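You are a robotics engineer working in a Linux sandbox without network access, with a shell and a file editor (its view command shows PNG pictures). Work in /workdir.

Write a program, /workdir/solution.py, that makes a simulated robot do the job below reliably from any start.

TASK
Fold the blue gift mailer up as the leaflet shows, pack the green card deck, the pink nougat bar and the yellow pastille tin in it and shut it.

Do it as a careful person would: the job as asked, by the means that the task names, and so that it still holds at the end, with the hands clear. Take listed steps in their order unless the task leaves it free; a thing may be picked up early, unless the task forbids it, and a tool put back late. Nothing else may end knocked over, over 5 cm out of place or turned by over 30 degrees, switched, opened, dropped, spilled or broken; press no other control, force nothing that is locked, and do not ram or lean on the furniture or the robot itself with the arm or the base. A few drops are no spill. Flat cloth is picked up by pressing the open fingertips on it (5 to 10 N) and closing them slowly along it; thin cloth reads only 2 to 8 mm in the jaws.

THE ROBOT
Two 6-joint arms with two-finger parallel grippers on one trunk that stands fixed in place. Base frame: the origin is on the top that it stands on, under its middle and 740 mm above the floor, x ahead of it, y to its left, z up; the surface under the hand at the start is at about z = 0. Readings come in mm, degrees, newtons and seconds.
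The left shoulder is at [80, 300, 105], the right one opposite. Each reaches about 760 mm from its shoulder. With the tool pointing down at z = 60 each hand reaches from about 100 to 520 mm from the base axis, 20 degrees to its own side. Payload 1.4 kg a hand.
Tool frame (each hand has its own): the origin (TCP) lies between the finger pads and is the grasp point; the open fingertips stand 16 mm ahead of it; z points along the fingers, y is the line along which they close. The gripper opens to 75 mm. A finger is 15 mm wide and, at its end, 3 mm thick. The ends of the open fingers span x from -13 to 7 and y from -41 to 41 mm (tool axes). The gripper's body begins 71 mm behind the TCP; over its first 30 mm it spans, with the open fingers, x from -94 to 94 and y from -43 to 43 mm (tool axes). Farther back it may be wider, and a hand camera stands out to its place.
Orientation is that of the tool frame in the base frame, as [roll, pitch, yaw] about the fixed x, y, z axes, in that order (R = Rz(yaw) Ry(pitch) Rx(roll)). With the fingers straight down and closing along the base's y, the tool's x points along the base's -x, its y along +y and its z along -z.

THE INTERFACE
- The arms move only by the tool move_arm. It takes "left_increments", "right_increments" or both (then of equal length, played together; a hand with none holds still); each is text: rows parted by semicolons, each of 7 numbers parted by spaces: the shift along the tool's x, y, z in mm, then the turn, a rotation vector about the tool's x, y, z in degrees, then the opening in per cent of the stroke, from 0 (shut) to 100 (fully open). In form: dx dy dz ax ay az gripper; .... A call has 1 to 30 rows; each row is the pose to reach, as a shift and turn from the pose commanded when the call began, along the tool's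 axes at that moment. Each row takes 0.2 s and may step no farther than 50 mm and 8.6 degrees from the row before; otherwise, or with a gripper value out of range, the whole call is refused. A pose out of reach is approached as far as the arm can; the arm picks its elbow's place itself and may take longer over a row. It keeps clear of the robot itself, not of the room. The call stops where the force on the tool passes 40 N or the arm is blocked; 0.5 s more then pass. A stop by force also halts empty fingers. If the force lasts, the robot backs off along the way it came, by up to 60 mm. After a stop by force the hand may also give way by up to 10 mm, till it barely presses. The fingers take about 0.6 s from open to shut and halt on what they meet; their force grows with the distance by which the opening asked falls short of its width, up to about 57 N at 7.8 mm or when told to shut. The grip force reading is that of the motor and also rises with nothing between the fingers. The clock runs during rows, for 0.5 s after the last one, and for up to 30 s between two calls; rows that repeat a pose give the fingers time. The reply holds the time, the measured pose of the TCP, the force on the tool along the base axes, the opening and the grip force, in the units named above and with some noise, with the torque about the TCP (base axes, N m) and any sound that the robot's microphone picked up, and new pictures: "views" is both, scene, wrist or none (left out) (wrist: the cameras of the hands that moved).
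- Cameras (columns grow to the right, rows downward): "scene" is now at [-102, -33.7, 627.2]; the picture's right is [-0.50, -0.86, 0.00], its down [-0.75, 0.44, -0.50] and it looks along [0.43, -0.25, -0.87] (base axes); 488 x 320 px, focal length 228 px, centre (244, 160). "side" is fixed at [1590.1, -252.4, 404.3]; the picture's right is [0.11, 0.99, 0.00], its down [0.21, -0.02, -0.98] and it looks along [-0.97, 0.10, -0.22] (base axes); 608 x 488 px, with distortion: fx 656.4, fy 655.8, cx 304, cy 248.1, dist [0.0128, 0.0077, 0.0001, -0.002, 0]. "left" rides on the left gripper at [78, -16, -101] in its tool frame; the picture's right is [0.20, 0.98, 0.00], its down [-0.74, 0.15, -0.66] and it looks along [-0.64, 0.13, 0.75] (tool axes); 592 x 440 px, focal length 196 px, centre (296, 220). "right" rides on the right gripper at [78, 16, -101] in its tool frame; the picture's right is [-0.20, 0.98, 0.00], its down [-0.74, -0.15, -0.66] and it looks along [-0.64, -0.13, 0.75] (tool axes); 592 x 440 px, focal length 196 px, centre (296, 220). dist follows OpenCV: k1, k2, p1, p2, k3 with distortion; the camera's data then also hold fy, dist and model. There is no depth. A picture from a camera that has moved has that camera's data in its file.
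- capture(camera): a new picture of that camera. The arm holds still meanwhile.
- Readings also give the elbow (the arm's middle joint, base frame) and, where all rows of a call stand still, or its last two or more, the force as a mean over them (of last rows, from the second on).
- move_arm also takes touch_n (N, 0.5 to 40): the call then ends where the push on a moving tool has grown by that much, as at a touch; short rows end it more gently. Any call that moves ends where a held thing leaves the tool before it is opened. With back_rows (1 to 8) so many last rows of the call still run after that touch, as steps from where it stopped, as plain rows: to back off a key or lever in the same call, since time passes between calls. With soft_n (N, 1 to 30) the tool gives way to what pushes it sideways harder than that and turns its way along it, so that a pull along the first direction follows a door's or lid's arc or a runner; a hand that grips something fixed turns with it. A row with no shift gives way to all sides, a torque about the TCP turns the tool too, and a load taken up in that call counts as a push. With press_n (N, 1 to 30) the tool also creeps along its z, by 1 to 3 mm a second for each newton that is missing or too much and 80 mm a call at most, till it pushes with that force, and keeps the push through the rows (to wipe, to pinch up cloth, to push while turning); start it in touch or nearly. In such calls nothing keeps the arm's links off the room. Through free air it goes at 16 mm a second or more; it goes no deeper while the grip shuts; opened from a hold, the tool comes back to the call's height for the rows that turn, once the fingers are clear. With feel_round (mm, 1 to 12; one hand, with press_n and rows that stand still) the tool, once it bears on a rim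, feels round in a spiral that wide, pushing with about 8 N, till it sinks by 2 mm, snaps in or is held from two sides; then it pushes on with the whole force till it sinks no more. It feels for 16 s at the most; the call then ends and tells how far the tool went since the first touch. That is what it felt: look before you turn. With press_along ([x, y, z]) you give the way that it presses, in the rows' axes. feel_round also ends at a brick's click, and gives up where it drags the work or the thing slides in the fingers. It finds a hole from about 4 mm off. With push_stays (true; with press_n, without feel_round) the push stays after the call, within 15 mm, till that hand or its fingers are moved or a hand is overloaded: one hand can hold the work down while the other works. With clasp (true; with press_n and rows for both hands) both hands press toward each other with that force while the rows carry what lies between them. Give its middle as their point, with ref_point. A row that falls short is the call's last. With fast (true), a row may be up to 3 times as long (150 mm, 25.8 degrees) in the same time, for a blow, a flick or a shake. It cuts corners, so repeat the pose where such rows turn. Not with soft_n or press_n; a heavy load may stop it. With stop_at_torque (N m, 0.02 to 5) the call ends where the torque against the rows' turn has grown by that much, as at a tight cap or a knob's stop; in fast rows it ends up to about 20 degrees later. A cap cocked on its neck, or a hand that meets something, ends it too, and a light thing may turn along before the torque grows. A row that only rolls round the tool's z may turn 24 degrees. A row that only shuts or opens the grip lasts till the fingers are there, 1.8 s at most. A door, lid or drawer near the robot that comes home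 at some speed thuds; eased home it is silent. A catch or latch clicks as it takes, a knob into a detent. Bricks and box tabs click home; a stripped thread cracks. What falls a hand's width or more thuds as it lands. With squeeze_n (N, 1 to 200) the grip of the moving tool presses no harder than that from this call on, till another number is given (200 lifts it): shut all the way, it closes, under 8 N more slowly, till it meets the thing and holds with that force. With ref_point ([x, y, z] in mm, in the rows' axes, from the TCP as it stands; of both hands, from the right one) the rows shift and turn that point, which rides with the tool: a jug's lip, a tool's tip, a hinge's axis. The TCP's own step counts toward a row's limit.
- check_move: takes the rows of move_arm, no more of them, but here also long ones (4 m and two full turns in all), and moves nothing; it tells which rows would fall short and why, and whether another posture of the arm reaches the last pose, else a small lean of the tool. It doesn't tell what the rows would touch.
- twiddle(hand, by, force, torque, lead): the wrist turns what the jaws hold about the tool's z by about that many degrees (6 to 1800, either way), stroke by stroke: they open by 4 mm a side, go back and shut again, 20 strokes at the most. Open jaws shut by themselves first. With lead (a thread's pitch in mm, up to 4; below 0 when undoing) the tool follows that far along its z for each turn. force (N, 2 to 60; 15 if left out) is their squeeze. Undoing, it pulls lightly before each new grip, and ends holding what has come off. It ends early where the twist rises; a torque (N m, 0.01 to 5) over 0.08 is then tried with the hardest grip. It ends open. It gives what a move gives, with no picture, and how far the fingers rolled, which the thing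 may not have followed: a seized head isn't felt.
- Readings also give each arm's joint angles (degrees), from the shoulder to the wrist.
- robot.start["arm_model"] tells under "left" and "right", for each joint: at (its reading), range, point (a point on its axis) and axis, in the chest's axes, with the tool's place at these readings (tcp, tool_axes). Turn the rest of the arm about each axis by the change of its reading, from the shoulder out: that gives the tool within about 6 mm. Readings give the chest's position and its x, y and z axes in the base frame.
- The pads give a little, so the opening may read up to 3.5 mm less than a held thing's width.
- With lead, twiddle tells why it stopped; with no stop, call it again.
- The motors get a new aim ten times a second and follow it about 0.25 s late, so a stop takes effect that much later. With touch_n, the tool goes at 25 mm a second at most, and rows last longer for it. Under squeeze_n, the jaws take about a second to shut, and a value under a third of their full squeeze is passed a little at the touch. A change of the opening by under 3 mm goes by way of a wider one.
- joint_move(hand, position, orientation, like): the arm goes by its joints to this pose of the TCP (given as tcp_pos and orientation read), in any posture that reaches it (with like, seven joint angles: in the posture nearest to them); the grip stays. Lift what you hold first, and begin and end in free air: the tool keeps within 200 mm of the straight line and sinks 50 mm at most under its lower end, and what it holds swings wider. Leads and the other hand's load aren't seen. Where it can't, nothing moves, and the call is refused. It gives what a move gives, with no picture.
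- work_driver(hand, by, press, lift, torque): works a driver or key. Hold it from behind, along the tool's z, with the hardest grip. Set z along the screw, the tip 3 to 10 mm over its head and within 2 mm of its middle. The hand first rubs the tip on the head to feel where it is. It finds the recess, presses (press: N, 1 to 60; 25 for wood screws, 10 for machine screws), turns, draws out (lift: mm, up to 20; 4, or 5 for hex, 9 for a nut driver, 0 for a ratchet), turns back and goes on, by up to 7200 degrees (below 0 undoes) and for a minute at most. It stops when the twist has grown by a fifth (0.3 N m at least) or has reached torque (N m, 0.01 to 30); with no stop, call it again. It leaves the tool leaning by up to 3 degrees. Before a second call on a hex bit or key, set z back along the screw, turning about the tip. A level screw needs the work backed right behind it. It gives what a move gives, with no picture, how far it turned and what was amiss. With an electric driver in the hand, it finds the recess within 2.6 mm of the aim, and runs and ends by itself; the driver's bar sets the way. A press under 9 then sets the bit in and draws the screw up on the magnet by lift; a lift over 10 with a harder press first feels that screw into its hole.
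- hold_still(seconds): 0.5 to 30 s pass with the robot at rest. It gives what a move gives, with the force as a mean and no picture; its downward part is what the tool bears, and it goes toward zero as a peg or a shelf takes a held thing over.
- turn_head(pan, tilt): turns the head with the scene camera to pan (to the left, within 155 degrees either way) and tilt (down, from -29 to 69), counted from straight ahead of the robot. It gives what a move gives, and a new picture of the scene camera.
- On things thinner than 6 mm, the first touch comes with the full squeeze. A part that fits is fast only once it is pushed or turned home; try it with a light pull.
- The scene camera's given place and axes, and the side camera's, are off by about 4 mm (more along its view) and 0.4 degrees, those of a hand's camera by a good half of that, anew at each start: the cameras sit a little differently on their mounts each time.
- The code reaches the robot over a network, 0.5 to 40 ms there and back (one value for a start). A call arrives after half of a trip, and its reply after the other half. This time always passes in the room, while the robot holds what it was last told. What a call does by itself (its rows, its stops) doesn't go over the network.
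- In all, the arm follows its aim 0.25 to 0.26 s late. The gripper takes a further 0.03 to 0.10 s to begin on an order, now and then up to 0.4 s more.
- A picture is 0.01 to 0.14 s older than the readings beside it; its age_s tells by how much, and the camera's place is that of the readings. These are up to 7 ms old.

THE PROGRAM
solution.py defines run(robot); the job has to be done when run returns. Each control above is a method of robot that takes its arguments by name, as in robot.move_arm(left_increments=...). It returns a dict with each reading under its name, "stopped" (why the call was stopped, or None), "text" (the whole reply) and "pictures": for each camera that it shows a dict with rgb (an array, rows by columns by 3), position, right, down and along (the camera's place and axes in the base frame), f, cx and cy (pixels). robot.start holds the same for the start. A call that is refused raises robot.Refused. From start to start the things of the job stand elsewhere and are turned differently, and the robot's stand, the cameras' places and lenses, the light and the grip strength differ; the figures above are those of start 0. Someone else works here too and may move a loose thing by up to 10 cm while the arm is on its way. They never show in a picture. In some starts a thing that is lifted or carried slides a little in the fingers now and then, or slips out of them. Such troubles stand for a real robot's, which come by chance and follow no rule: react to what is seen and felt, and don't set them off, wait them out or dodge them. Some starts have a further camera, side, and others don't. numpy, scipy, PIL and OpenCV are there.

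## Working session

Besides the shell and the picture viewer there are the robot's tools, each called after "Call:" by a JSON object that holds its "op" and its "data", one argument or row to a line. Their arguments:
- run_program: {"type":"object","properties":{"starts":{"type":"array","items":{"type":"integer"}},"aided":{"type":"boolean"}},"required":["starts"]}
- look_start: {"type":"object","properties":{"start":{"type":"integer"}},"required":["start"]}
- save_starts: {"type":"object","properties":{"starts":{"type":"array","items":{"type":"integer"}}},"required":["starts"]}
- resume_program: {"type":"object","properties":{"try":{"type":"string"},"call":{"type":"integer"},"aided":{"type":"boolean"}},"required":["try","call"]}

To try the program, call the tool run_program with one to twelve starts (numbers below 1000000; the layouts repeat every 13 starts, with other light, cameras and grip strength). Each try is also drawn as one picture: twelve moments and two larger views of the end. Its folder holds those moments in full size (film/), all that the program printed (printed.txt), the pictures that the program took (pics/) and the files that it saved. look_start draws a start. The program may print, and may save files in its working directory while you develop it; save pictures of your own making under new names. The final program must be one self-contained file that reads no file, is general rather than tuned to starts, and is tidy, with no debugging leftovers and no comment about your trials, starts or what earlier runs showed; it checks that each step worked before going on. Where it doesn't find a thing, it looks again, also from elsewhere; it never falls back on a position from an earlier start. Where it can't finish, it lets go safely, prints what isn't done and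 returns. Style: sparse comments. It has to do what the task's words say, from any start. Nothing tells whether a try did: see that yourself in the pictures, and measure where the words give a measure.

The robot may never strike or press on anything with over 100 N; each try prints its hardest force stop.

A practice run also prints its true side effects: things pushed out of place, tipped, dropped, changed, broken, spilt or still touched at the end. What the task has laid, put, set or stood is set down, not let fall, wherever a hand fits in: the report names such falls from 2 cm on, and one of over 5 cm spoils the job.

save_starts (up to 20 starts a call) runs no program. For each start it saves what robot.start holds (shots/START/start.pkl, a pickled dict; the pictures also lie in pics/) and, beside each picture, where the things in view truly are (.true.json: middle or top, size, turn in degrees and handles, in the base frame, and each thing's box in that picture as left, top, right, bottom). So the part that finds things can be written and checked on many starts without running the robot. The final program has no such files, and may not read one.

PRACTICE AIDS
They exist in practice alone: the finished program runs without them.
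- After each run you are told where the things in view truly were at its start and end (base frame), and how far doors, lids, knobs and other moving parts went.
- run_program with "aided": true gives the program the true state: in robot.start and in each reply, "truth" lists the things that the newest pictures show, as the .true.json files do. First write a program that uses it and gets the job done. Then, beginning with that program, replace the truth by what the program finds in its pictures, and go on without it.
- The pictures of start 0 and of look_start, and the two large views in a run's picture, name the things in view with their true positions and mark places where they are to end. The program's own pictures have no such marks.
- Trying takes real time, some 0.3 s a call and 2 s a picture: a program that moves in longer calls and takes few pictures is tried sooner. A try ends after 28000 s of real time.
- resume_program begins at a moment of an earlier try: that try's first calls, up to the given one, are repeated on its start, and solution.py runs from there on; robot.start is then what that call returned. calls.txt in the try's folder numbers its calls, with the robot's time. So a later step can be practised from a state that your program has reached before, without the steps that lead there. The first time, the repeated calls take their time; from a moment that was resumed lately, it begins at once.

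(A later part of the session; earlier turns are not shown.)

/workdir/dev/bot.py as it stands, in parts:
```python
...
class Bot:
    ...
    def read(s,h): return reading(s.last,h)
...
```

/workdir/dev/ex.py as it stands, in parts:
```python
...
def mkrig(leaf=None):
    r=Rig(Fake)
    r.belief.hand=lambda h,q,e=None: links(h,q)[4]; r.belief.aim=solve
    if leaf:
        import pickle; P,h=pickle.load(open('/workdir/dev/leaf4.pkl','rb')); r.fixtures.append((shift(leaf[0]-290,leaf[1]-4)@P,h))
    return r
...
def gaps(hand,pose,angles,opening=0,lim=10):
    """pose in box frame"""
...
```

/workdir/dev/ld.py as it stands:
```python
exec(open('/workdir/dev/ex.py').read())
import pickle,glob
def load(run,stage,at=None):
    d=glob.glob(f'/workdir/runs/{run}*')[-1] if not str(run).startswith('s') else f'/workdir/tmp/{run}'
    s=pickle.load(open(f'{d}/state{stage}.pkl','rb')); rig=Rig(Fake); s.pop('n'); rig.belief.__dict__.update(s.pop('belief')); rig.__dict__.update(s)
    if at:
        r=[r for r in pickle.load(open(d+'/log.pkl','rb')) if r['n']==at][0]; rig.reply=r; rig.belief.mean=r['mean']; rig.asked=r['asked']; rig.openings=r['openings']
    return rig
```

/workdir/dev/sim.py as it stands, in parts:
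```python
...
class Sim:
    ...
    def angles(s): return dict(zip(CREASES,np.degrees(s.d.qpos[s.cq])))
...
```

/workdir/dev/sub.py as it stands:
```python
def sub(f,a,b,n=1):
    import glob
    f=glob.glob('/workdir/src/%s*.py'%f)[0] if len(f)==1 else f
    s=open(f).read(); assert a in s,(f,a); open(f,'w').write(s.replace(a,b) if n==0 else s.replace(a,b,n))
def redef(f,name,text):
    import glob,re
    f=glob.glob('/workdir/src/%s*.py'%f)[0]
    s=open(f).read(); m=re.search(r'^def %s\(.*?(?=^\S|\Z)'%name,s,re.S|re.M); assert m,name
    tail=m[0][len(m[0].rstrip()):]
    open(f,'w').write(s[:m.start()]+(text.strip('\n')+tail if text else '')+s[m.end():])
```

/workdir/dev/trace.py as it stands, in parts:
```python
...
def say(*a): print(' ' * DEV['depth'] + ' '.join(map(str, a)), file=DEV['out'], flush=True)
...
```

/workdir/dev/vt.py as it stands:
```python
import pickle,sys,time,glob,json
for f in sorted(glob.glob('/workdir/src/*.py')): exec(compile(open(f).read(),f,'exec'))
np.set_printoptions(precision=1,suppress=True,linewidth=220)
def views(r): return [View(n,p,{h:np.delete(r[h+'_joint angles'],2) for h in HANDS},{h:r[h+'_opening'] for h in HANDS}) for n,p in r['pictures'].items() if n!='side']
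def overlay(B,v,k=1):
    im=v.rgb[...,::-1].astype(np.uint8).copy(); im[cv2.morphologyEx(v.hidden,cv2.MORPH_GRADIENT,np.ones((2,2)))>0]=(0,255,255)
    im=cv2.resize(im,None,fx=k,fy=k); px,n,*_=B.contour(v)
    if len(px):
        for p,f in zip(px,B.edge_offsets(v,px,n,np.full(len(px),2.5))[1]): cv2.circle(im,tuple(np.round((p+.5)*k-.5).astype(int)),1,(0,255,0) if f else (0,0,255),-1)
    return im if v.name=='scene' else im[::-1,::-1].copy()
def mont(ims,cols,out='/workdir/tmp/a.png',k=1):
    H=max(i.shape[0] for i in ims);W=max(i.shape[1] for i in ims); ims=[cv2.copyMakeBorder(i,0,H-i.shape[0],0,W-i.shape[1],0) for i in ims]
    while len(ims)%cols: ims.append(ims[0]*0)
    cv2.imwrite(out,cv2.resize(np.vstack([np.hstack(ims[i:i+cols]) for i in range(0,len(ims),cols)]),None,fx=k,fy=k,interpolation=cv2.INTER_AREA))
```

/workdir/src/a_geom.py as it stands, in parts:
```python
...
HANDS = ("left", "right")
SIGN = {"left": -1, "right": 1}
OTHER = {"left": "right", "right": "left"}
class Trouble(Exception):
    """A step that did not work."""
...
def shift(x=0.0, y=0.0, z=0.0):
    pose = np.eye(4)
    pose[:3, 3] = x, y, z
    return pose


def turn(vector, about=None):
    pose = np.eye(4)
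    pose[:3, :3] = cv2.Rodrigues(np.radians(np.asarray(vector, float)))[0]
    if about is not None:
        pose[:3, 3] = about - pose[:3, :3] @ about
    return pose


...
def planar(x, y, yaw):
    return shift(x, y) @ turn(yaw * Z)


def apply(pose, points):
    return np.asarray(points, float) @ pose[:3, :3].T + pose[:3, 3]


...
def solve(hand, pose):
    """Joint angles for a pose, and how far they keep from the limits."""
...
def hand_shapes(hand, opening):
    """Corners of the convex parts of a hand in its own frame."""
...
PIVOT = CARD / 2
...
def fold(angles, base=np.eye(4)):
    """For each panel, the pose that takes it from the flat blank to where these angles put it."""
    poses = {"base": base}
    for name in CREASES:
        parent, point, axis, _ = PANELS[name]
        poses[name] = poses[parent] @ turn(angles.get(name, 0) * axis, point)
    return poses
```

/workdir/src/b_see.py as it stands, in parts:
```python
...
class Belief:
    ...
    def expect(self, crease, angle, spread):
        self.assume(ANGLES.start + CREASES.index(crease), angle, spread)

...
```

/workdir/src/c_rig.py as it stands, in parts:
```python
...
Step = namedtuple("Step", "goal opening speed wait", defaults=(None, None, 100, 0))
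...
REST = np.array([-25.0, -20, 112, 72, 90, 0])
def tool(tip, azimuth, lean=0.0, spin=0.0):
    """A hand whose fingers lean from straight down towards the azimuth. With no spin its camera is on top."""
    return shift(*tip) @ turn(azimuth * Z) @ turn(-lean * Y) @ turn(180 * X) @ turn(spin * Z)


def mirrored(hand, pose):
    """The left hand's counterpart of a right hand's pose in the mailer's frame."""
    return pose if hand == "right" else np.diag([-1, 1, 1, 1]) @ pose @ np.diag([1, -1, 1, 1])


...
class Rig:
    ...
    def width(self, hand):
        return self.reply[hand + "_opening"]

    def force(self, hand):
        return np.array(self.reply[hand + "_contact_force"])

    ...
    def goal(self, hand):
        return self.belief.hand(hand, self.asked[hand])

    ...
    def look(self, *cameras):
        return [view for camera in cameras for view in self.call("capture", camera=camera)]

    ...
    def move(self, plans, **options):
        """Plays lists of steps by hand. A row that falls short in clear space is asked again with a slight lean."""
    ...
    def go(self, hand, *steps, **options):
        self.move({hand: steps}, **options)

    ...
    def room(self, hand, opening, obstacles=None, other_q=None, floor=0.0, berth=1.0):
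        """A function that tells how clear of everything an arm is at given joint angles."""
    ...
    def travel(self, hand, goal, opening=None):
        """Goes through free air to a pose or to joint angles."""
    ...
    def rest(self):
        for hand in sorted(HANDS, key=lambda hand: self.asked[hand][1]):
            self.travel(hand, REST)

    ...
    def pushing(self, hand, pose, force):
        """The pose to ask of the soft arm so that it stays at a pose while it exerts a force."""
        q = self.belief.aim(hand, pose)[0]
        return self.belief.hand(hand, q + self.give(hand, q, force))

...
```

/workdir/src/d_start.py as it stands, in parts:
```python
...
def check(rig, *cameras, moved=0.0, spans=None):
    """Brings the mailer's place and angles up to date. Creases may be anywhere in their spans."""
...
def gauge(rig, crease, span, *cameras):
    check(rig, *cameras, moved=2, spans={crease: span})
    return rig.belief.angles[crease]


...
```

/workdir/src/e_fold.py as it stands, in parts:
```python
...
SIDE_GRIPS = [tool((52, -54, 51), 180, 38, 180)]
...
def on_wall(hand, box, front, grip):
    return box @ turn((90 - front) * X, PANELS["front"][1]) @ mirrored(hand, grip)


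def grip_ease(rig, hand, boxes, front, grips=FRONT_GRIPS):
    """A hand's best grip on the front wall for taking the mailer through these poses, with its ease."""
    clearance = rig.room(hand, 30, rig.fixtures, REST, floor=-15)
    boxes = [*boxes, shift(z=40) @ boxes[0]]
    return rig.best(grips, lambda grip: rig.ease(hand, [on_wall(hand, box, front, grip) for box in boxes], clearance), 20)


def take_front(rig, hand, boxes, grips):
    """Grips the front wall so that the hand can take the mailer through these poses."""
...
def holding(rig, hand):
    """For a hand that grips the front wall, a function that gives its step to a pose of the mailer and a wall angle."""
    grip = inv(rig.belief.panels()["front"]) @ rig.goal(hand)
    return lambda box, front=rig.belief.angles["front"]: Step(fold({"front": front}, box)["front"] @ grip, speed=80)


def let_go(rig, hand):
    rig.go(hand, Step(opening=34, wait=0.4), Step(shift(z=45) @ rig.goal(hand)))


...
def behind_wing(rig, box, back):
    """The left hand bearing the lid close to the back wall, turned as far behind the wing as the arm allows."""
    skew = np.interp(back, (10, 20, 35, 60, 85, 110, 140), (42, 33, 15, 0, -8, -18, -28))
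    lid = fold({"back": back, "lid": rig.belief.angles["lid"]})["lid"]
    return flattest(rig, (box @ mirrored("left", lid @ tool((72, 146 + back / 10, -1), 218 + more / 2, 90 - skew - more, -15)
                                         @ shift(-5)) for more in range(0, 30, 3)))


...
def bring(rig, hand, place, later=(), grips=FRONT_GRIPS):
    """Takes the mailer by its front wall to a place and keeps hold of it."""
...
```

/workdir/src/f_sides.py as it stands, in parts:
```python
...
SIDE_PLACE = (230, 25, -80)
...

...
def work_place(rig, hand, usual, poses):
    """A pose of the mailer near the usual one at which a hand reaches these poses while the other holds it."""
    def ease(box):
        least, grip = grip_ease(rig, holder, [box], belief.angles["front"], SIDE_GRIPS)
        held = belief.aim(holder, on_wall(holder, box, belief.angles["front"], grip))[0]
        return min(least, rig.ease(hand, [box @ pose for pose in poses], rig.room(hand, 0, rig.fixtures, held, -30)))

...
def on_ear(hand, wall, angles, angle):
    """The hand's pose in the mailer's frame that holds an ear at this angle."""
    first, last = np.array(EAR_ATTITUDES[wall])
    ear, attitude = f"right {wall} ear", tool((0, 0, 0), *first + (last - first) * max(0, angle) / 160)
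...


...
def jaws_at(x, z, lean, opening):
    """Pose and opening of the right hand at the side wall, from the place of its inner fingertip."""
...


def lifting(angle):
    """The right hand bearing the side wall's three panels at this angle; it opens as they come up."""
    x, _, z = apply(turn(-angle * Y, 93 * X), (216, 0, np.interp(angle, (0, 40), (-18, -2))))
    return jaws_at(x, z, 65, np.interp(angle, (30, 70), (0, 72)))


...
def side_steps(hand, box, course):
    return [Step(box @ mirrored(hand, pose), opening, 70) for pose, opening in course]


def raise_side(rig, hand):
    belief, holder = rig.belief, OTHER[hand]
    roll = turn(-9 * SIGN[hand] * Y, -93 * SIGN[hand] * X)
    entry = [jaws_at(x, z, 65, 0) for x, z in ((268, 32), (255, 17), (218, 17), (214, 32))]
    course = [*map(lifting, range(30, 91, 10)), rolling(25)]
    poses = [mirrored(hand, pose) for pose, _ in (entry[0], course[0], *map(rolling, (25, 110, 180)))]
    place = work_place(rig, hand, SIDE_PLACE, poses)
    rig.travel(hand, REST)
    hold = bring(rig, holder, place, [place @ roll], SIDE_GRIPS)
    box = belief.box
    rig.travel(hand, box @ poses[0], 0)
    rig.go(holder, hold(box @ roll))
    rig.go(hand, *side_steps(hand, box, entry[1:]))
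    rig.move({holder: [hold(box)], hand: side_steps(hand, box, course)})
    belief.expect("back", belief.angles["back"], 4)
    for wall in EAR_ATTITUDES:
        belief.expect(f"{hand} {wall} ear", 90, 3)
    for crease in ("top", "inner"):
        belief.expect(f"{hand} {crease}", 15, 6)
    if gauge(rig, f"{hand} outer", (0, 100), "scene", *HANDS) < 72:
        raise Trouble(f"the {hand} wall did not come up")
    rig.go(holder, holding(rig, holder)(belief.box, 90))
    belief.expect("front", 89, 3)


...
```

```bash
cd /workdir && cat > dev/x_seat.py <<'E'


def probe(rig):
    belief = rig.belief; box = belief.box
    for c, a in (("outer", 90), ("top", 90), ("inner", 90)): belief.expect("right " + c, a, 1)
    def astride(z): return box @ tool((89.7, 14, z), 180, 0, -90) @ turn(-38 * Y)
    rig.go("right", Step(opening=16, wait=0.4), Step(astride(24), speed=50))
    rig.go("right", Step(opening=11, wait=0.4))
    let_go(rig, "left")
    rig.travel("left", shift(z=0) @ behind_wing(rig, box, 45) @ shift(z=-30), 0)
    for b in (50, 70, 80, 88, 96):
        rig.go("left", Step(behind_wing(rig, box, b), speed=60))
    for z in (18, 14, 10, 6, 2, -2):
        rig.go("right", Step(astride(z), speed=40, wait=1))
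        if rig.force("right")[2] > 22: break
    for _ in range(3):
        rig.go("right", Step(wait=4))
    say("clicks", rig.clicks)
    rig.look("scene", *HANDS)
    rig.go("right", Step(opening=0, wait=2), squeeze_n=20)
    say("clicks", rig.clicks)
STAGES = [("probe", probe)] * 9
E
./mk 7 7 042_start3 at=211 x=dev/x_seat.py moves=2
```

```text
resume at call 211
```

Call:
{"op": "resume_program", "data": {
  "try": "042_start3",
  "call": 211,
  "aided": true
}}

```text
start 3: the program ran to its end; ended at 413 s after 9 calls; force stops 0; side effects: gift box right side is still touched; gift box right inner is still touched; gift box left dust is still touched; picture: runs/044_start3/film.png
truly, at the start (base frame, mm): blue gift mailer middle [184.0, 52.0, 2.0], turned -112.0 degrees; green card deck middle [422.0, 190.0, 8.0], turned 55.0 degrees; blue gift mailer inside top [188.0, 50.0, 3.0], turned -112.0 degrees; pink nougat bar middle [229.0, -412.0, 8.0], turned 85.0 degrees; yellow pastille tin middle [254.0, -214.0, 8.0], turned 125.0 degrees; mailer leaflet middle [428.0, -342.0, 133.0], turned -94.0 degrees; blue gift mailer left inner wall middle [262.0, 246.0, 2.0], turned to 0.0 degrees (shut 90.0, open 0.0); blue gift mailer left wall top middle [248.0, 209.0, 2.0], turned to 0.0 degrees (shut 90.0, open 0.0); blue gift mailer right lid wing middle [309.0, -116.0, 2.0], turned to 0.0 degrees (shut 90.0, open 0.0); blue gift mailer left back ear middle [309.0, 124.0, 2.0], turned to 0.0 degrees (shut 90.0, open 0.0); blue gift mailer left outer wall middle [233.0, 172.0, 2.0], turned to -0.0 degrees (shut 90.0, open 0.0); blue gift mailer left lid wing middle [391.0, 86.0, 2.0], turned to 0.0 degrees (shut 90.0, open 0.0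); blue gift mailer right back ear middle [224.0, -87.0, 2.0], turned to 0.0 degrees (shut 90.0, open 0.0); blue gift mailer right inner wall middle [106.0, -142.0, 2.0], turned to 0.0 degrees (shut 90.0, open 0.0); blue gift mailer right wall top middle [121.0, -106.0, 2.0], turned to 0.0 degrees (shut 90.0, open 0.0); blue gift mailer left front ear middle [144.0, 191.0, 2.0], turned to -0.0 degrees (shut 90.0, open 0.0)
truly, at the end (base frame, mm): blue gift mailer middle [237.0, 18.0, 5.0], turned -79.0 degrees; green card deck middle [424.0, 365.0, 8.0], turned 120.0 degrees; blue gift mailer inside top [241.0, 19.0, 7.0], turned -79.0 degrees; pink nougat bar middle [229.0, -412.0, 8.0], turned 85.0 degrees; yellow pastille tin middle [73.0, -467.0, 8.0], turned 0.0 degrees; blue gift mailer right outer wall middle [253.0, -74.0, 41.0], turned to 90.2 degrees (shut 90.0, open 0.0); blue gift mailer right inner wall middle [251.0, -68.0, 45.0], turned to 117.3 degrees (shut 90.0, open 0.0); blue gift mailer right front ear middle [217.0, -78.0, 41.0], turned to 89.8 degrees (shut 90.0, open 0.0); blue gift mailer right wall top middle [250.0, -71.0, 79.0], turned to 62.5 degrees (shut 90.0, open 0.0); blue gift mailer left lid wing middle [312.0, 144.0, 125.0], turned to 4.0 degrees (shut 90.0, open 0.0); blue gift mailer right back ear middle [300.0, -61.0, 50.0], turned to 89.9 degrees (shut 90.0, open 0.0); blue gift mailer lid middle [335.0, 37.0, 125.0], turned to 8.0 degrees (shut 90.0, open 0.0); blue gift mailer left back ear middle [265.0, 117.0, 51.0], turned to 85.0 degrees (shut 90.0, open 0.0); blue gift mailer back wall middle [305.0, 31.0, 42.0], turned to 61.4 degrees (shut 90.0, open 0.0); blue gift mailer front wall middle [176.0, 6.0, 37.0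], turned to 80.9 degrees (shut 90.0, open 0.0); blue gift mailer tuck flap middle [359.0, 41.0, 206.0], turned to 1.1 degrees (shut 90.0, open 0.0)
truly, parts that move: blue gift mailer left inner wall turns from 90 (shut) to 0 (open) degrees: 0 at the start, 0 to 0 on the way, 0 at the end; blue gift mailer left wall top turns from 90 (shut) to 0 (open) degrees: 0 at the start, -0.1 to 0 on the way, -0.1 at the end; blue gift mailer right lid wing turns from 90 (shut) to 0 (open) degrees: 0 at the start, 0 to 0.7 on the way, 0.7 at the end; blue gift mailer left back ear turns from 90 (shut) to 0 (open) degrees: 0 at the start, 0 to 85 on the way, 85 at the end; blue gift mailer left outer wall turns from 90 (shut) to 0 (open) degrees: -0 at the start, -0 to 0.4 on the way, 0.4 at the end; blue gift mailer left lid wing turns from 90 (shut) to 0 (open) degrees: 0 at the start, 0 to 4 on the way, 4 at the end; blue gift mailer right back ear turns from 90 (shut) to 0 (open) degrees: 0 at the start, 0 to 90 on the way, 89.9 at the end; blue gift mailer right inner wall turns from 90 (shut) to 0 (open) degrees: 0 at the start, 0 to 117.3 on the way, 117.3 at the end
failed
```

```bash
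cd /workdir && ./so 044 7 100 190
```

```text
== 7 probe
m 212 t396 l d[6 -3 1] F[1 0 1] o2.6 r d[-4 3 -2] F[-2 -1 0] o16.1 | 246 18 2 -85 0 F88 B61 lfe84 lbe85 rfe90 rbe90 ro90 rt64 ri109
m 213 t398 l d[6 -3 1] F[1 1 1] o2.6 r d[-4 0 -2] F[1 0 -1] o10.6 | 245 18 2 -85 0 ri115
m 214 t400 l d[2 0 -1] F[0 -1 -1] o33.7 r d[-3 0 -1] F[0 0 -1] o10.6 | 246 18 2 -85 1
m 215 t408 l d[2 -2 -3] F[-4 -2 -2] o0.0 r d[-3 0 -1] F[0 0 0] o10.3 | 246 18 3 -85 1
m 216 t409 l d[2 -1 -1] F[0 0 1] o0.0 r d[-3 0 0] F[0 0 0] o10.3 | 246 18 3 -85 1
m 217 t410 l d[1 -1 -2] F[3 0 0] o0.0 r d[-3 0 0] F[0 0 -1] o10.3 | 246 18 3 -85 1
m 218 t412 l d[3 -2 -1] F[3 1 -1] o0.0 r d[-3 0 0] F[-1 0 0] o10.8 | 240 19 6 -81 2 L4 lw2 ri117
m 219 t413 l d[7 1 -5] F[3 2 0] o0.0 r d[-3 1 0] F[-2 -1 2] o11.2 | 237 18 6 -79 3 F81 L10
!! 220 stopp stopped in row 1 (right hand): the held thing left the tool; the commanded pose is now the measured one
m 220 t414 l d[24 3 -10] F[-1 0 0] o0.0 r d[-4 0 -1] F[-1 0 1] o11.0 | 237 18 5 -79 3 L8 rt62
FAILED ['run:1812', 'probe:1736', 'go:816', 'move:809'] Trouble('a move ended early: stopped in row 1 (right hand): the held thing left the tool; the commanded pose is now the measured one')
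end t413.5 {} box [239.4 21.7 -85. ] err [2.4 3.7 -6. ] z5 t3 F 89/81 B 59/61 L 0/8 lfe 87/84 lbe 87/85 lw 1/4 rfe 90/90 rbe 90/90 ro 90/90 rt 90/62 ri 90/117
items ([424.0, 365.0, 8.0], 120.0, 0) ([229.0, -412.0, 8.0], 85.0, 0) ([73.0, -467.0, 8.0], 0.0, 0)
```

```bash
cd /workdir && python - <<'E'
exec(open('dev/sub.py').read())
s=open('src/f_sides.py').read()
s=s[:s.index('def raise_side')]+'''def over_ears(back, tilt):
    """The open right hand with a finger across the top of each ear; a tilt lifts the front finger off."""
    spot = apply(fold({"back": back, "right back ear": 91})["right back ear"], (109, 124.5, PIVOT))
    return shift(*spot) @ turn(-tilt * X) @ tool((0, 0, 0), 170, 50) @ shift(12, -SPREAD / 2 - 1.5, 11)


def brace_walls(rig, hand):
    """Holds the front and back walls upright by two ears. Else the other ears do not fit into the side wall."""
    belief, other = rig.belief, OTHER[hand]

    def pose(back, tilt):
        return belief.box @ mirrored(hand, over_ears(back, tilt))

    rig.go(other, holding(rig, other)(belief.box, 94))
    belief.expect("front", 90, 1)
    rig.travel(hand, shift(z=25) @ pose(belief.angles["back"] + 12, 7), SPREAD)
    check(rig, hand, other, moved=1)
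    backs = np.linspace(belief.angles["back"], 92, 5)
    rig.go(hand, Step(shift(z=6) @ pose(backs[0], 7)),
           *[Step(rig.pushing(hand, pose(back, 7), -9 * Z), speed=50) for back in backs])
    rig.go(hand, Step(rig.pushing(hand, pose(92, 0), -22 * Z), speed=40))
    belief.expect("back", 90, 1)
    let_go(rig, other)
    if gauge(rig, "back", (50, 94), hand, other, "scene") < 84:
        raise Trouble("the back wall does not stand upright")


def prise_side(rig, hand):
    """Tilts the held mailer so that a finger gets under the flat side wall, and lifts that wall a little."""
    holder, box = OTHER[hand], rig.belief.box
    hold = holding(rig, holder)
    rig.travel(hand, box @ mirrored(hand, ENTRY[0][0]), 0)
    rig.go(holder, hold(box @ turn(-9 * SIGN[hand] * Y, -93 * SIGN[hand] * X)))
    rig.go(hand, *side_steps(hand, box, ENTRY[1:]))
    rig.move({holder: [hold(box)], hand: side_steps(hand, box, map(lifting, (30, 40, 50)))})
    rig.go(hand, Step(wait=2), *side_steps(hand, box, [lifting(35), *ENTRY[:0:-1]]))
    if gauge(rig, f"{hand} outer", (0, 60), hand, "scene") < 13:
        raise Trouble(f"the {hand} wall did not come up")


def side_place(rig, hand):
    course = ENTRY[0], lifting(30), *map(rolling, (25, 110, 180))
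    return work_place(rig, hand, SIDE_PLACE, [mirrored(hand, pose) for pose, _ in course])


def raise_side(rig, hand):
    rig.travel(hand, REST)
    bring(rig, OTHER[hand], side_place(rig, hand), grips=SIDE_GRIPS)
    prise_side(rig, hand)
    if not rig.clicks:
        let_go(rig, OTHER[hand])
        rig.rest()
        take_front(rig, hand, [], SIDE_GRIPS)
        brace_walls(rig, OTHER[hand])


def roll_side(rig, hand):
    belief, box = rig.belief, rig.belief.box
    rig.travel(hand, box @ mirrored(hand, ENTRY[0][0]), 0)
    rig.go(hand, *side_steps(hand, box, [*ENTRY[1:], *map(lifting, range(30, 91, 10))]))
    for step in side_steps(hand, box, map(rolling, range(30, 181, 15))):
        rig.go(hand, step, squeeze_n=20)
    rig.go(hand, Step(opening=0, wait=1))
    rig.go(hand, Step(opening=50, wait=0.6), Step(rig.goal(hand) @ shift(z=-75)))
    for crease in ("outer", "top", "inner"):
        belief.expect(f"{hand} {crease}", 90, 2)
    check(rig, "scene", *HANDS, moved=3)
    if rig.width(OTHER[hand]) < 20:
        let_go(rig, OTHER[hand])
    else:
        rig.go(OTHER[hand], Step(shift(z=40) @ rig.goal(OTHER[hand])))
'''
s=s.replace('''def lifting(angle):''','''ENTRY = [jaws_at(x, z, 65, 0) for x, z in ((268, 32), (255, 17), (218, 17), (214, 32))]


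def lifting(angle):''').replace('np.interp(angle, (30, 70), (0, 72))','np.interp(angle, (50, 80), (0, 72))').replace('EAR_BENDS = {"back": 158, "front": 152}','EAR_BENDS = {"back": 171, "front": 165}\nSPREAD = 70')
open('src/f_sides.py','w').write(s)
E
cat > tmp/q.py <<'E'
exec(open('/workdir/dev/ld.py').read())
rig=mkrig()
for b,t in ((58,7),(70,7),(92,7),(91,0)):
    A={'front':91,'back':b,**{f'{h} {w} ear':91 for h in HANDS for w in EAR_ATTITUDES}}; P=over_ears(b,t)
    print(b,t,P[:3,3],[int(rig.ease('left',[planar(*p)@mirrored('left',P)])) for p in((230,25,-80),(230,0,-88),(237,24,-86),(210,40,-100))],'z%d'%apply(P,np.vstack(hand_shapes('right',70)))[:,2].min(),gaps('right',P,A,70))
A={'front':76,'back':62}
for p in [(228,45,-96),(225,60,-90),(240,60,-100)]:
    box=planar(*p); held=solve('left',on_wall('left',box,76,SIDE_GRIPS[0]))[0]; room=rig.room('right',0,rig.fixtures,held,-30)
    print(p,int(grip_ease(rig,'left',[box],76,SIDE_GRIPS)[0]),[int(rig.ease('right',[box@on_ear('right',w,A,a)@shift(z=-b)],room)) for w,m in EAR_BENDS.items() for a,b in((-18,25),(62,25),(110,0),(m,0))])
for w,m in EAR_BENDS.items(): print(gaps('right',on_ear('right',w,A,m),{**A,f'right {w} ear':m}))
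E
python tmp/q.py
```

```text
58 7 [67.4 42.6 77.5] [-43, -34, -22, 28] z47 {'fin-rbe': -3}
70 7 [67.4 27.6 80.4] [-48, -38, -26, 28] z50 {'fin-rfe': 9, 'fin-rbe': -3}
92 7 [67.4 -0.1 77.4] [-61, -48, -34, 28] z47 {'fin-front': 5, 'fin-lid': 7, 'cam-tuck': 9, 'fin-rfe': 4, 'fin-rbe': -3, 'fin-rw': 1, 'heel-rw': -3, 'palm-rw': 7}
91 0 [67.4  0.6 73.8] [-60, -46, -34, 28] z47 {'fin-front': 5, 'fin-lid': 10, 'fin-rfe': -3, 'fin-rbe': -3, 'fin-rw': 5, 'heel-rw': 3}
(228, 45, -96) 25 [49, 25, 45, -2, 36, 70, 52, 15]
(225, 60, -90) 1 [48, 33, 49, 5, 37, 75, 52, 15]
(240, 60, -100) 22 [53, 26, 53, -6, 19, 57, 50, 15]
{'fin-back': 3, 'fin-rbe': 0}
{'fin-front': 6, 'fin-rfe': -1}
```

```bash
cd /workdir; cat src/f_sides.py; cat src/h_run.py; wc src/*.py
```

```text
# ---------------------------------------------------------------- ears and side walls

EAR_PLACE = (228, 45, -96)
SIDE_PLACE = (230, 25, -80)
# A right hand's azimuth, lean and spin at the start and at the end of folding each ear.
EAR_ATTITUDES = {"back": ((180, 66, 250), (115, 50, 113)), "front": ((150, 34, 240), (140, 22, 212))}
EAR_BENDS = {"back": 171, "front": 165}
SPREAD = 70


def own(hand, angles):
    """The angles of the mailer as the right hand would meet them in this hand's place."""
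    return {name.replace(hand, "@").replace(OTHER[hand], "left").replace("@", "right"): angle
            for name, angle in angles.items()}


def work_place(rig, hand, usual, poses):
    """A pose of the mailer near the usual one at which a hand reaches these poses while the other holds it."""
    def ease(box):
        least, grip = grip_ease(rig, holder, [box], belief.angles["front"], SIDE_GRIPS)
        held = belief.aim(holder, on_wall(holder, box, belief.angles["front"], grip))[0]
        return min(least, rig.ease(hand, [box @ pose for pose in poses], rig.room(hand, 0, rig.fixtures, held, -30)))

    belief, holder = rig.belief, OTHER[hand]
    usual = np.array(usual) if hand == "right" else np.array([usual[0], -usual[1], -180 - usual[2]])
    places = free_places(rig, belief.angles, PANELS["base"][3], 300, usual - (40, 50, 14), usual + (20, 50, 14))
    return rig.best(sorted(places, key=lambda box: way_length(box, planar(*usual))), ease, 14)[1]


def on_ear(hand, wall, angles, angle):
    """The hand's pose in the mailer's frame that holds an ear at this angle."""
    first, last = np.array(EAR_ATTITUDES[wall])
    ear, attitude = f"right {wall} ear", tool((0, 0, 0), *first + (last - first) * max(0, angle) / 160)
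    return mirrored(hand, against([ear], {**own(hand, angles), ear: angle}, (126, 86 if wall == "back" else -88), attitude))


def fold_ear(rig, hand, wall):
    belief, ear = rig.belief, f"{hand} {wall} ear"

    def pose(angle):
        return belief.box @ on_ear(hand, wall, belief.angles, angle)

    start = belief.angles[ear] - 18
    rig.travel(hand, pose(start) @ shift(z=-25), 0)
    check(rig, hand, moved=1)
    with contextlib.suppress(Trouble):
        rig.go(hand, *[Step(pose(angle), speed=80) for angle in np.linspace(start, EAR_BENDS[wall], 9)], Step(wait=3))
    rig.go(hand, *[Step(pose(angle)) for angle in (140, 115, 90, 62)], Step(pose(62) @ shift(z=-25)))
    belief.expect(wall, belief.angles[wall], 5)
    if gauge(rig, ear, (0, 110), hand, "scene") < 62:
        raise Trouble(f"the {ear} does not stay in")


def fold_ears(rig, hand):
    holder, angles = OTHER[hand], rig.belief.angles
    poses = [on_ear(hand, wall, angles, angle) @ shift(z=-back) for wall, most in EAR_BENDS.items()
             for angle, back in ((-18, 25), (62, 25), (most, 0))]
    rig.travel(hand, REST)
    bring(rig, holder, work_place(rig, hand, EAR_PLACE, poses), grips=SIDE_GRIPS)
    for wall in EAR_ATTITUDES:
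        fold_ear(rig, hand, wall)
    let_go(rig, holder)


def jaws_at(x, z, lean, opening):
    """Pose and opening of the right hand at the side wall, from the place of its inner fingertip."""
    return tool((x, -10, z), 180, lean, -90) @ turn((0.25 * lean - 22) * Y) @ shift(y=-opening / 2), opening


ENTRY = [jaws_at(x, z, 65, 0) for x, z in ((268, 32), (255, 17), (218, 17), (214, 32))]


def lifting(angle):
    """The right hand bearing the side wall's three panels at this angle; it opens as they come up."""
    x, _, z = apply(turn(-angle * Y, 93 * X), (216, 0, np.interp(angle, (0, 40), (-18, -2))))
    return jaws_at(x, z, 65, np.interp(angle, (50, 80), (0, 72)))


def rolling(angle):
    """The right hand turning the inner wall over the top by this angle while it backs the outer wall."""
    radius = np.interp(angle, (25, 110), (52, 57))
    x, z = 88 - radius * sin(angle) + 3 * cos(angle), 77 + radius * cos(angle) + 3 * sin(angle)
    across = 94 - x, max(z - 58, np.interp(angle, (110, 150), (10, 0)))
    return jaws_at(x, z, heading(across), norm(across))


def side_steps(hand, box, course):
    return [Step(box @ mirrored(hand, pose), opening, 70) for pose, opening in course]


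def over_ears(back, tilt):
    """The open right hand with a finger across the top of each ear; a tilt lifts the front finger off."""
    spot = apply(fold({"back": back, "right back ear": 91})["right back ear"], (109, 124.5, PIVOT))
    return shift(*spot) @ turn(-tilt * X) @ tool((0, 0, 0), 170, 50) @ shift(12, -SPREAD / 2 - 1.5, 11)


def brace_walls(rig, hand):
    """Holds the front and back walls upright by two ears. Else the other ears do not fit into the side wall."""
    belief, other = rig.belief, OTHER[hand]

    def pose(back, tilt):
        return belief.box @ mirrored(hand, over_ears(back, tilt))

    rig.go(other, holding(rig, other)(belief.box, 94))
    belief.expect("front", 90, 1)
    rig.travel(hand, shift(z=25) @ pose(belief.angles["back"] + 12, 7), SPREAD)
    check(rig, hand, other, moved=1)
    backs = np.linspace(belief.angles["back"], 92, 5)
    rig.go(hand, Step(shift(z=6) @ pose(backs[0], 7)),
           *[Step(rig.pushing(hand, pose(back, 7), -9 * Z), speed=50) for back in backs])
    rig.go(hand, Step(rig.pushing(hand, pose(92, 0), -22 * Z), speed=40))
    belief.expect("back", 90, 1)
    let_go(rig, other)
    if gauge(rig, "back", (50, 94), hand, other, "scene") < 84:
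        raise Trouble("the back wall does not stand upright")


def prise_side(rig, hand):
    """Tilts the held mailer so that a finger gets under the flat side wall, and lifts that wall a little."""
    holder, box = OTHER[hand], rig.belief.box
    hold = holding(rig, holder)
    rig.travel(hand, box @ mirrored(hand, ENTRY[0][0]), 0)
    rig.go(holder, hold(box @ turn(-9 * SIGN[hand] * Y, -93 * SIGN[hand] * X)))
    rig.go(hand, *side_steps(hand, box, ENTRY[1:]))
    rig.move({holder: [hold(box)], hand: side_steps(hand, box, map(lifting, (30, 40, 50)))})
    rig.go(hand, Step(wait=2), *side_steps(hand, box, [lifting(35), *ENTRY[:0:-1]]))
    if gauge(rig, f"{hand} outer", (0, 60), hand, "scene") < 13:
        raise Trouble(f"the {hand} wall did not come up")


def side_place(rig, hand):
    course = ENTRY[0], lifting(30), *map(rolling, (25, 110, 180))
    return work_place(rig, hand, SIDE_PLACE, [mirrored(hand, pose) for pose, _ in course])


def raise_side(rig, hand):
    rig.travel(hand, REST)
    bring(rig, OTHER[hand], side_place(rig, hand), grips=SIDE_GRIPS)
    prise_side(rig, hand)
    if not rig.clicks:
        let_go(rig, OTHER[hand])
        rig.rest()
        take_front(rig, hand, [], SIDE_GRIPS)
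        brace_walls(rig, OTHER[hand])


def roll_side(rig, hand):
    belief, box = rig.belief, rig.belief.box
    rig.travel(hand, box @ mirrored(hand, ENTRY[0][0]), 0)
    rig.go(hand, *side_steps(hand, box, [*ENTRY[1:], *map(lifting, range(30, 91, 10))]))
    for step in side_steps(hand, box, map(rolling, range(30, 181, 15))):
        rig.go(hand, step, squeeze_n=20)
    rig.go(hand, Step(opening=0, wait=1))
    rig.go(hand, Step(opening=50, wait=0.6), Step(rig.goal(hand) @ shift(z=-75)))
    for crease in ("outer", "top", "inner"):
        belief.expect(f"{hand} {crease}", 90, 2)
    check(rig, "scene", *HANDS, moved=3)
    if rig.width(OTHER[hand]) < 20:
        let_go(rig, OTHER[hand])
    else:
        rig.go(OTHER[hand], Step(shift(z=40) @ rig.goal(OTHER[hand])))


# ---------------------------------------------------------------- the job

STAGES = [("find the mailer", survey),
          ("fold the front wall up", raise_front),
          ("lift the lid", lift_lid),
          ("fold the back wall up", bend_back),
          ("fold the left ears in", lambda rig: fold_ears(rig, "left")),
          ("fold the right ears in", lambda rig: fold_ears(rig, "right")),
          ("raise the right wall", lambda rig: raise_side(rig, "right")),
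          ("roll the right wall", lambda rig: roll_side(rig, "right")),
          ("raise the left wall", lambda rig: raise_side(rig, "left")),
          ("roll the left wall", lambda rig: roll_side(rig, "left"))]


def run(robot):
    rig = Rig(robot)
    for index, (_, stage) in enumerate(STAGES):
        try:
            stage(rig)
        except (Trouble, robot.Refused) as trouble:
            print(f"Stopped because {trouble}. Not done: " + "; ".join(name for name, _ in STAGES[index:]))
            return
  222  1243  8530 src/a_geom.py
  426  2652 22148 src/b_see.py
  300  1954 15774 src/c_rig.py
  314  1683 14402 src/d_start.py
  313  1979 15223 src/e_fold.py
  163   930  7404 src/f_sides.py
   24   109   992 src/h_run.py
 1762 10550 84473 total
```

```bash
cd /workdir; cat tmp/q.py; cat dev/ex.py; cat rs mk so film; ls dev
```

```text
exec(open('/workdir/dev/ld.py').read())
rig=mkrig()
for b,t in ((58,7),(70,7),(92,7),(91,0)):
    A={'front':91,'back':b,**{f'{h} {w} ear':91 for h in HANDS for w in EAR_ATTITUDES}}; P=over_ears(b,t)
    print(b,t,P[:3,3],[int(rig.ease('left',[planar(*p)@mirrored('left',P)])) for p in((230,25,-80),(230,0,-88),(237,24,-86),(210,40,-100))],'z%d'%apply(P,np.vstack(hand_shapes('right',70)))[:,2].min(),gaps('right',P,A,70))
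A={'front':76,'back':62}
for p in [(228,45,-96),(225,60,-90),(240,60,-100)]:
    box=planar(*p); held=solve('left',on_wall('left',box,76,SIDE_GRIPS[0]))[0]; room=rig.room('right',0,rig.fixtures,held,-30)
    print(p,int(grip_ease(rig,'left',[box],76,SIDE_GRIPS)[0]),[int(rig.ease('right',[box@on_ear('right',w,A,a)@shift(z=-b)],room)) for w,m in EAR_BENDS.items() for a,b in((-18,25),(62,25),(110,0),(m,0))])
for w,m in EAR_BENDS.items(): print(gaps('right',on_ear('right',w,A,m),{**A,f'right {w} ear':m}))
exec(open('/workdir/dev/vt.py').read())
class Fake: start={**{h+'_joint angles':np.insert(REST,2,0) for h in HANDS},**{h+'_opening':0 for h in HANDS}}
def mkrig(leaf=None):
    r=Rig(Fake)
    r.belief.hand=lambda h,q,e=None: links(h,q)[4]; r.belief.aim=solve
    if leaf:
        import pickle; P,h=pickle.load(open('/workdir/dev/leaf4.pkl','rb')); r.fixtures.append((shift(leaf[0]-290,leaf[1]-4)@P,h))
    return r
def chart(title,f,xs=range(180,301,40),ys=range(-140,201,20)):
    print(title); print('   ',*['%3d'%(y/10) for y in ys])
    for x in xs: print(x,*['%3s'%(lambda e:'.' if e<3 else int(min(e,99)))(f(x,y)) for y in ys])
from scipy.spatial import ConvexHull
np.set_printoptions(precision=1,suppress=True,linewidth=200)
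DENSE={n:(lambda e:np.vstack([e.mean(0)+(e-e.mean(0))*f for f in (1,.85,.7,.55,.4,.25,.1)]))(SAMPLES[OWNERS==k]) for k,n in enumerate(PANELS)}
_H={}
def hands_gap(a,b): return (norm(apply(a,BULK[:,:3])[:,None]-apply(b,BULK[:,:3]),axis=2)-BULK[:,3]-BULK[:,3:]).min()
def gaps(hand,pose,angles,opening=0,lim=10):
    """pose in box frame"""
    if (hand,opening) not in _H: _H[hand,opening]=[ConvexHull(s).equations for s in hand_shapes(hand,opening)]
    P=fold(angles,inv(pose)); o={}
    for n,e in DENSE.items():
        p=apply(P[n],e)
        for part,E in zip(('fin','heel','fin','heel','palm','wrist','cam','brk'),_H[hand,opening]):
            g=(p@E[:,:3].T+E[:,3]).max(1).min()-1.5; k=part+'-'+''.join(w[0] for w in n.split()) if ' ' in n else part+'-'+n
            if g<min(lim,o.get(k,99)): o[k]=int(round(g))
    return o
#!/usr/bin/env python
"""replica run: rs seed [first [last]] [k=v sim options] ; film via ./film"""
import sys,os,glob,pickle
os.environ['OMP_NUM_THREADS']=os.environ['OPENBLAS_NUM_THREADS']='1'
sys.path.insert(0,'/workdir/dev'); import sim
sim.cv2.setNumThreads(1)
a=[x for x in sys.argv[1:] if '=' not in x]; kw={k:eval(v) for k,v in(x.split('=') for x in sys.argv[1:] if '=' in x)}
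seed=int(a[0]); first=int(a[1]) if a[1:] else 0; last=int(a[2]) if a[2:] else 99; d=f'/workdir/tmp/s{seed}'; os.makedirs(d,exist_ok=True)
G={}
for f in sorted(glob.glob('/workdir/src/*.py'))+([kw.pop('x')] if 'x' in kw else [])+['/workdir/dev/trace.py']: exec(compile(open(f).read(),f,'exec'),G)
G['DEV'].update(dir=d,first=first,last=last,moves=kw.pop('moves',0))
if first:
    s=sim.Sim.__new__(sim.Sim); s.__dict__=pickle.load(open(f'{d}/sim{first}.pkl','rb')); s.__dict__.update(kw); s.start=s.reply(); G['DEV']['state']=open(f'{d}/state{first}.pkl','rb').read()
else:
    for f in glob.glob(d+'/*'): os.remove(f)
    s=sim.Sim(seed,**kw)
s.film=[s.d.time,.2]; s.frames=[]; G['run'](s); pickle.dump(s.__dict__,open(d+'/end.pkl','wb'))
#!/usr/bin/env python
"""mk [final | first last [rundir]] [at=call] [x=extra.py] [moves=1]"""
import sys,glob,pickle
a=[x for x in sys.argv[1:] if '=' not in x]; kw=dict(x.split('=') for x in sys.argv[1:] if '=' in x)
s=''.join(open(f).read() for f in sorted(glob.glob('/workdir/src/*.py')))
if a!=['final']:
    s+=(open(kw['x']).read() if 'x' in kw else '')+open('/workdir/dev/trace.py').read()+f"DEV.update(first={a[0]},last={a[1]},moves={kw.get('moves',0)})\n"
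    if a[2:]:
        d=f'/workdir/runs/{a[2]}'
        if 'at' in kw:
            n=int(kw['at']); st=max((x for x in(pickle.load(open(f,'rb')) for f in glob.glob(d+'/state*.pkl')) if x['n']<=n),key=lambda x:x['n'])
            for r in pickle.load(open(d+'/log.pkl','rb')):
                if r['n']>n: break
                st['belief']['mean']=r['mean']; st.update(n=r['n'],asked=r['asked'],openings=r.get('openings') or {h:r[h+'_opening'] for h in('left','right')},**r.get('more',{}))
                if r['cov'] is not None: st['belief']['cov']=r['cov'].astype(float)
        else: st=pickle.load(open(f'{d}/state{a[0]}.pkl','rb'))
        s+=f"DEV['state']={pickle.dumps(st)!r}\n"; print('resume at call',st['n'])
open('/workdir/solution.py','w').write(s)
#!/bin/bash
# so seed|rundir stage : compact log
f=tmp/s$1/out.txt; [ -f $f ] || f=$(ls runs/$1*/out.txt | tail -1)
grep -A900 "== ${2:-0} " $f | grep -v '^ *[<>] gauge' | tail -n ${3:-60} | sed 's/  */ /g;s/\[ /[/g' | cut -c1-${4:-200}
#!/usr/bin/env python
"""film seed t0 t1 n [ex,ey,ez (box frame eye)] [ax,ay,az] [f]"""
import sys,pickle; sys.path.insert(0,'/workdir/dev'); from sim import *
a=sys.argv; s=Sim.__new__(Sim); s.__dict__=pickle.load(open(f'/workdir/tmp/s{a[1]}/end.pkl','rb')); ims=[]; B=None
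for t in np.linspace(float(a[2]),float(a[3]),int(a[4])):
    tt,q=min(s.frames,key=lambda f:abs(f[0]-t)); s.d.qpos[:]=q; mujoco.mj_kinematics(s.m,s.d)
    if B is None: B=s.body('base'); B=planar(*B[:2,3],-90)
    im=s.view(apply(B,eval(a[5]) if a[5:] else (200,-420,330)),apply(B,eval(a[6]) if a[6:] else (0,0,60)),float(a[7]) if a[7:] else 330,340,260).copy(); cv2.putText(im,'%.1f'%tt,(4,14),0,.5,(255,255,0)); ims.append(im)
while len(ims)%4: ims.append(im*0)
cv2.imwrite('/workdir/tmp/a.png',np.vstack([np.hstack(ims[i:i+4]) for i in range(0,len(ims),4)])[...,::-1])
bot.py
dry.py
e1.py
e10.py
e2.py
e3.py
e4.py
e5.py
e6.py
e7.py
e8.py
e9.py
ex.py
kin.py
ld.py
leaf4.pkl
lib0.py
mont.py
p1.py
p2.py
rel.py
sim.py
srch.py
sub.py
t1.py
t2.py
t3.py
t4.py
t5.py
t6.py
t7.py
t8.py
t9.py
trace.py
vis0.py
vt.py
x3.py
x_arms.py
x_creep.py
x_seat.py
x_wall.py
```

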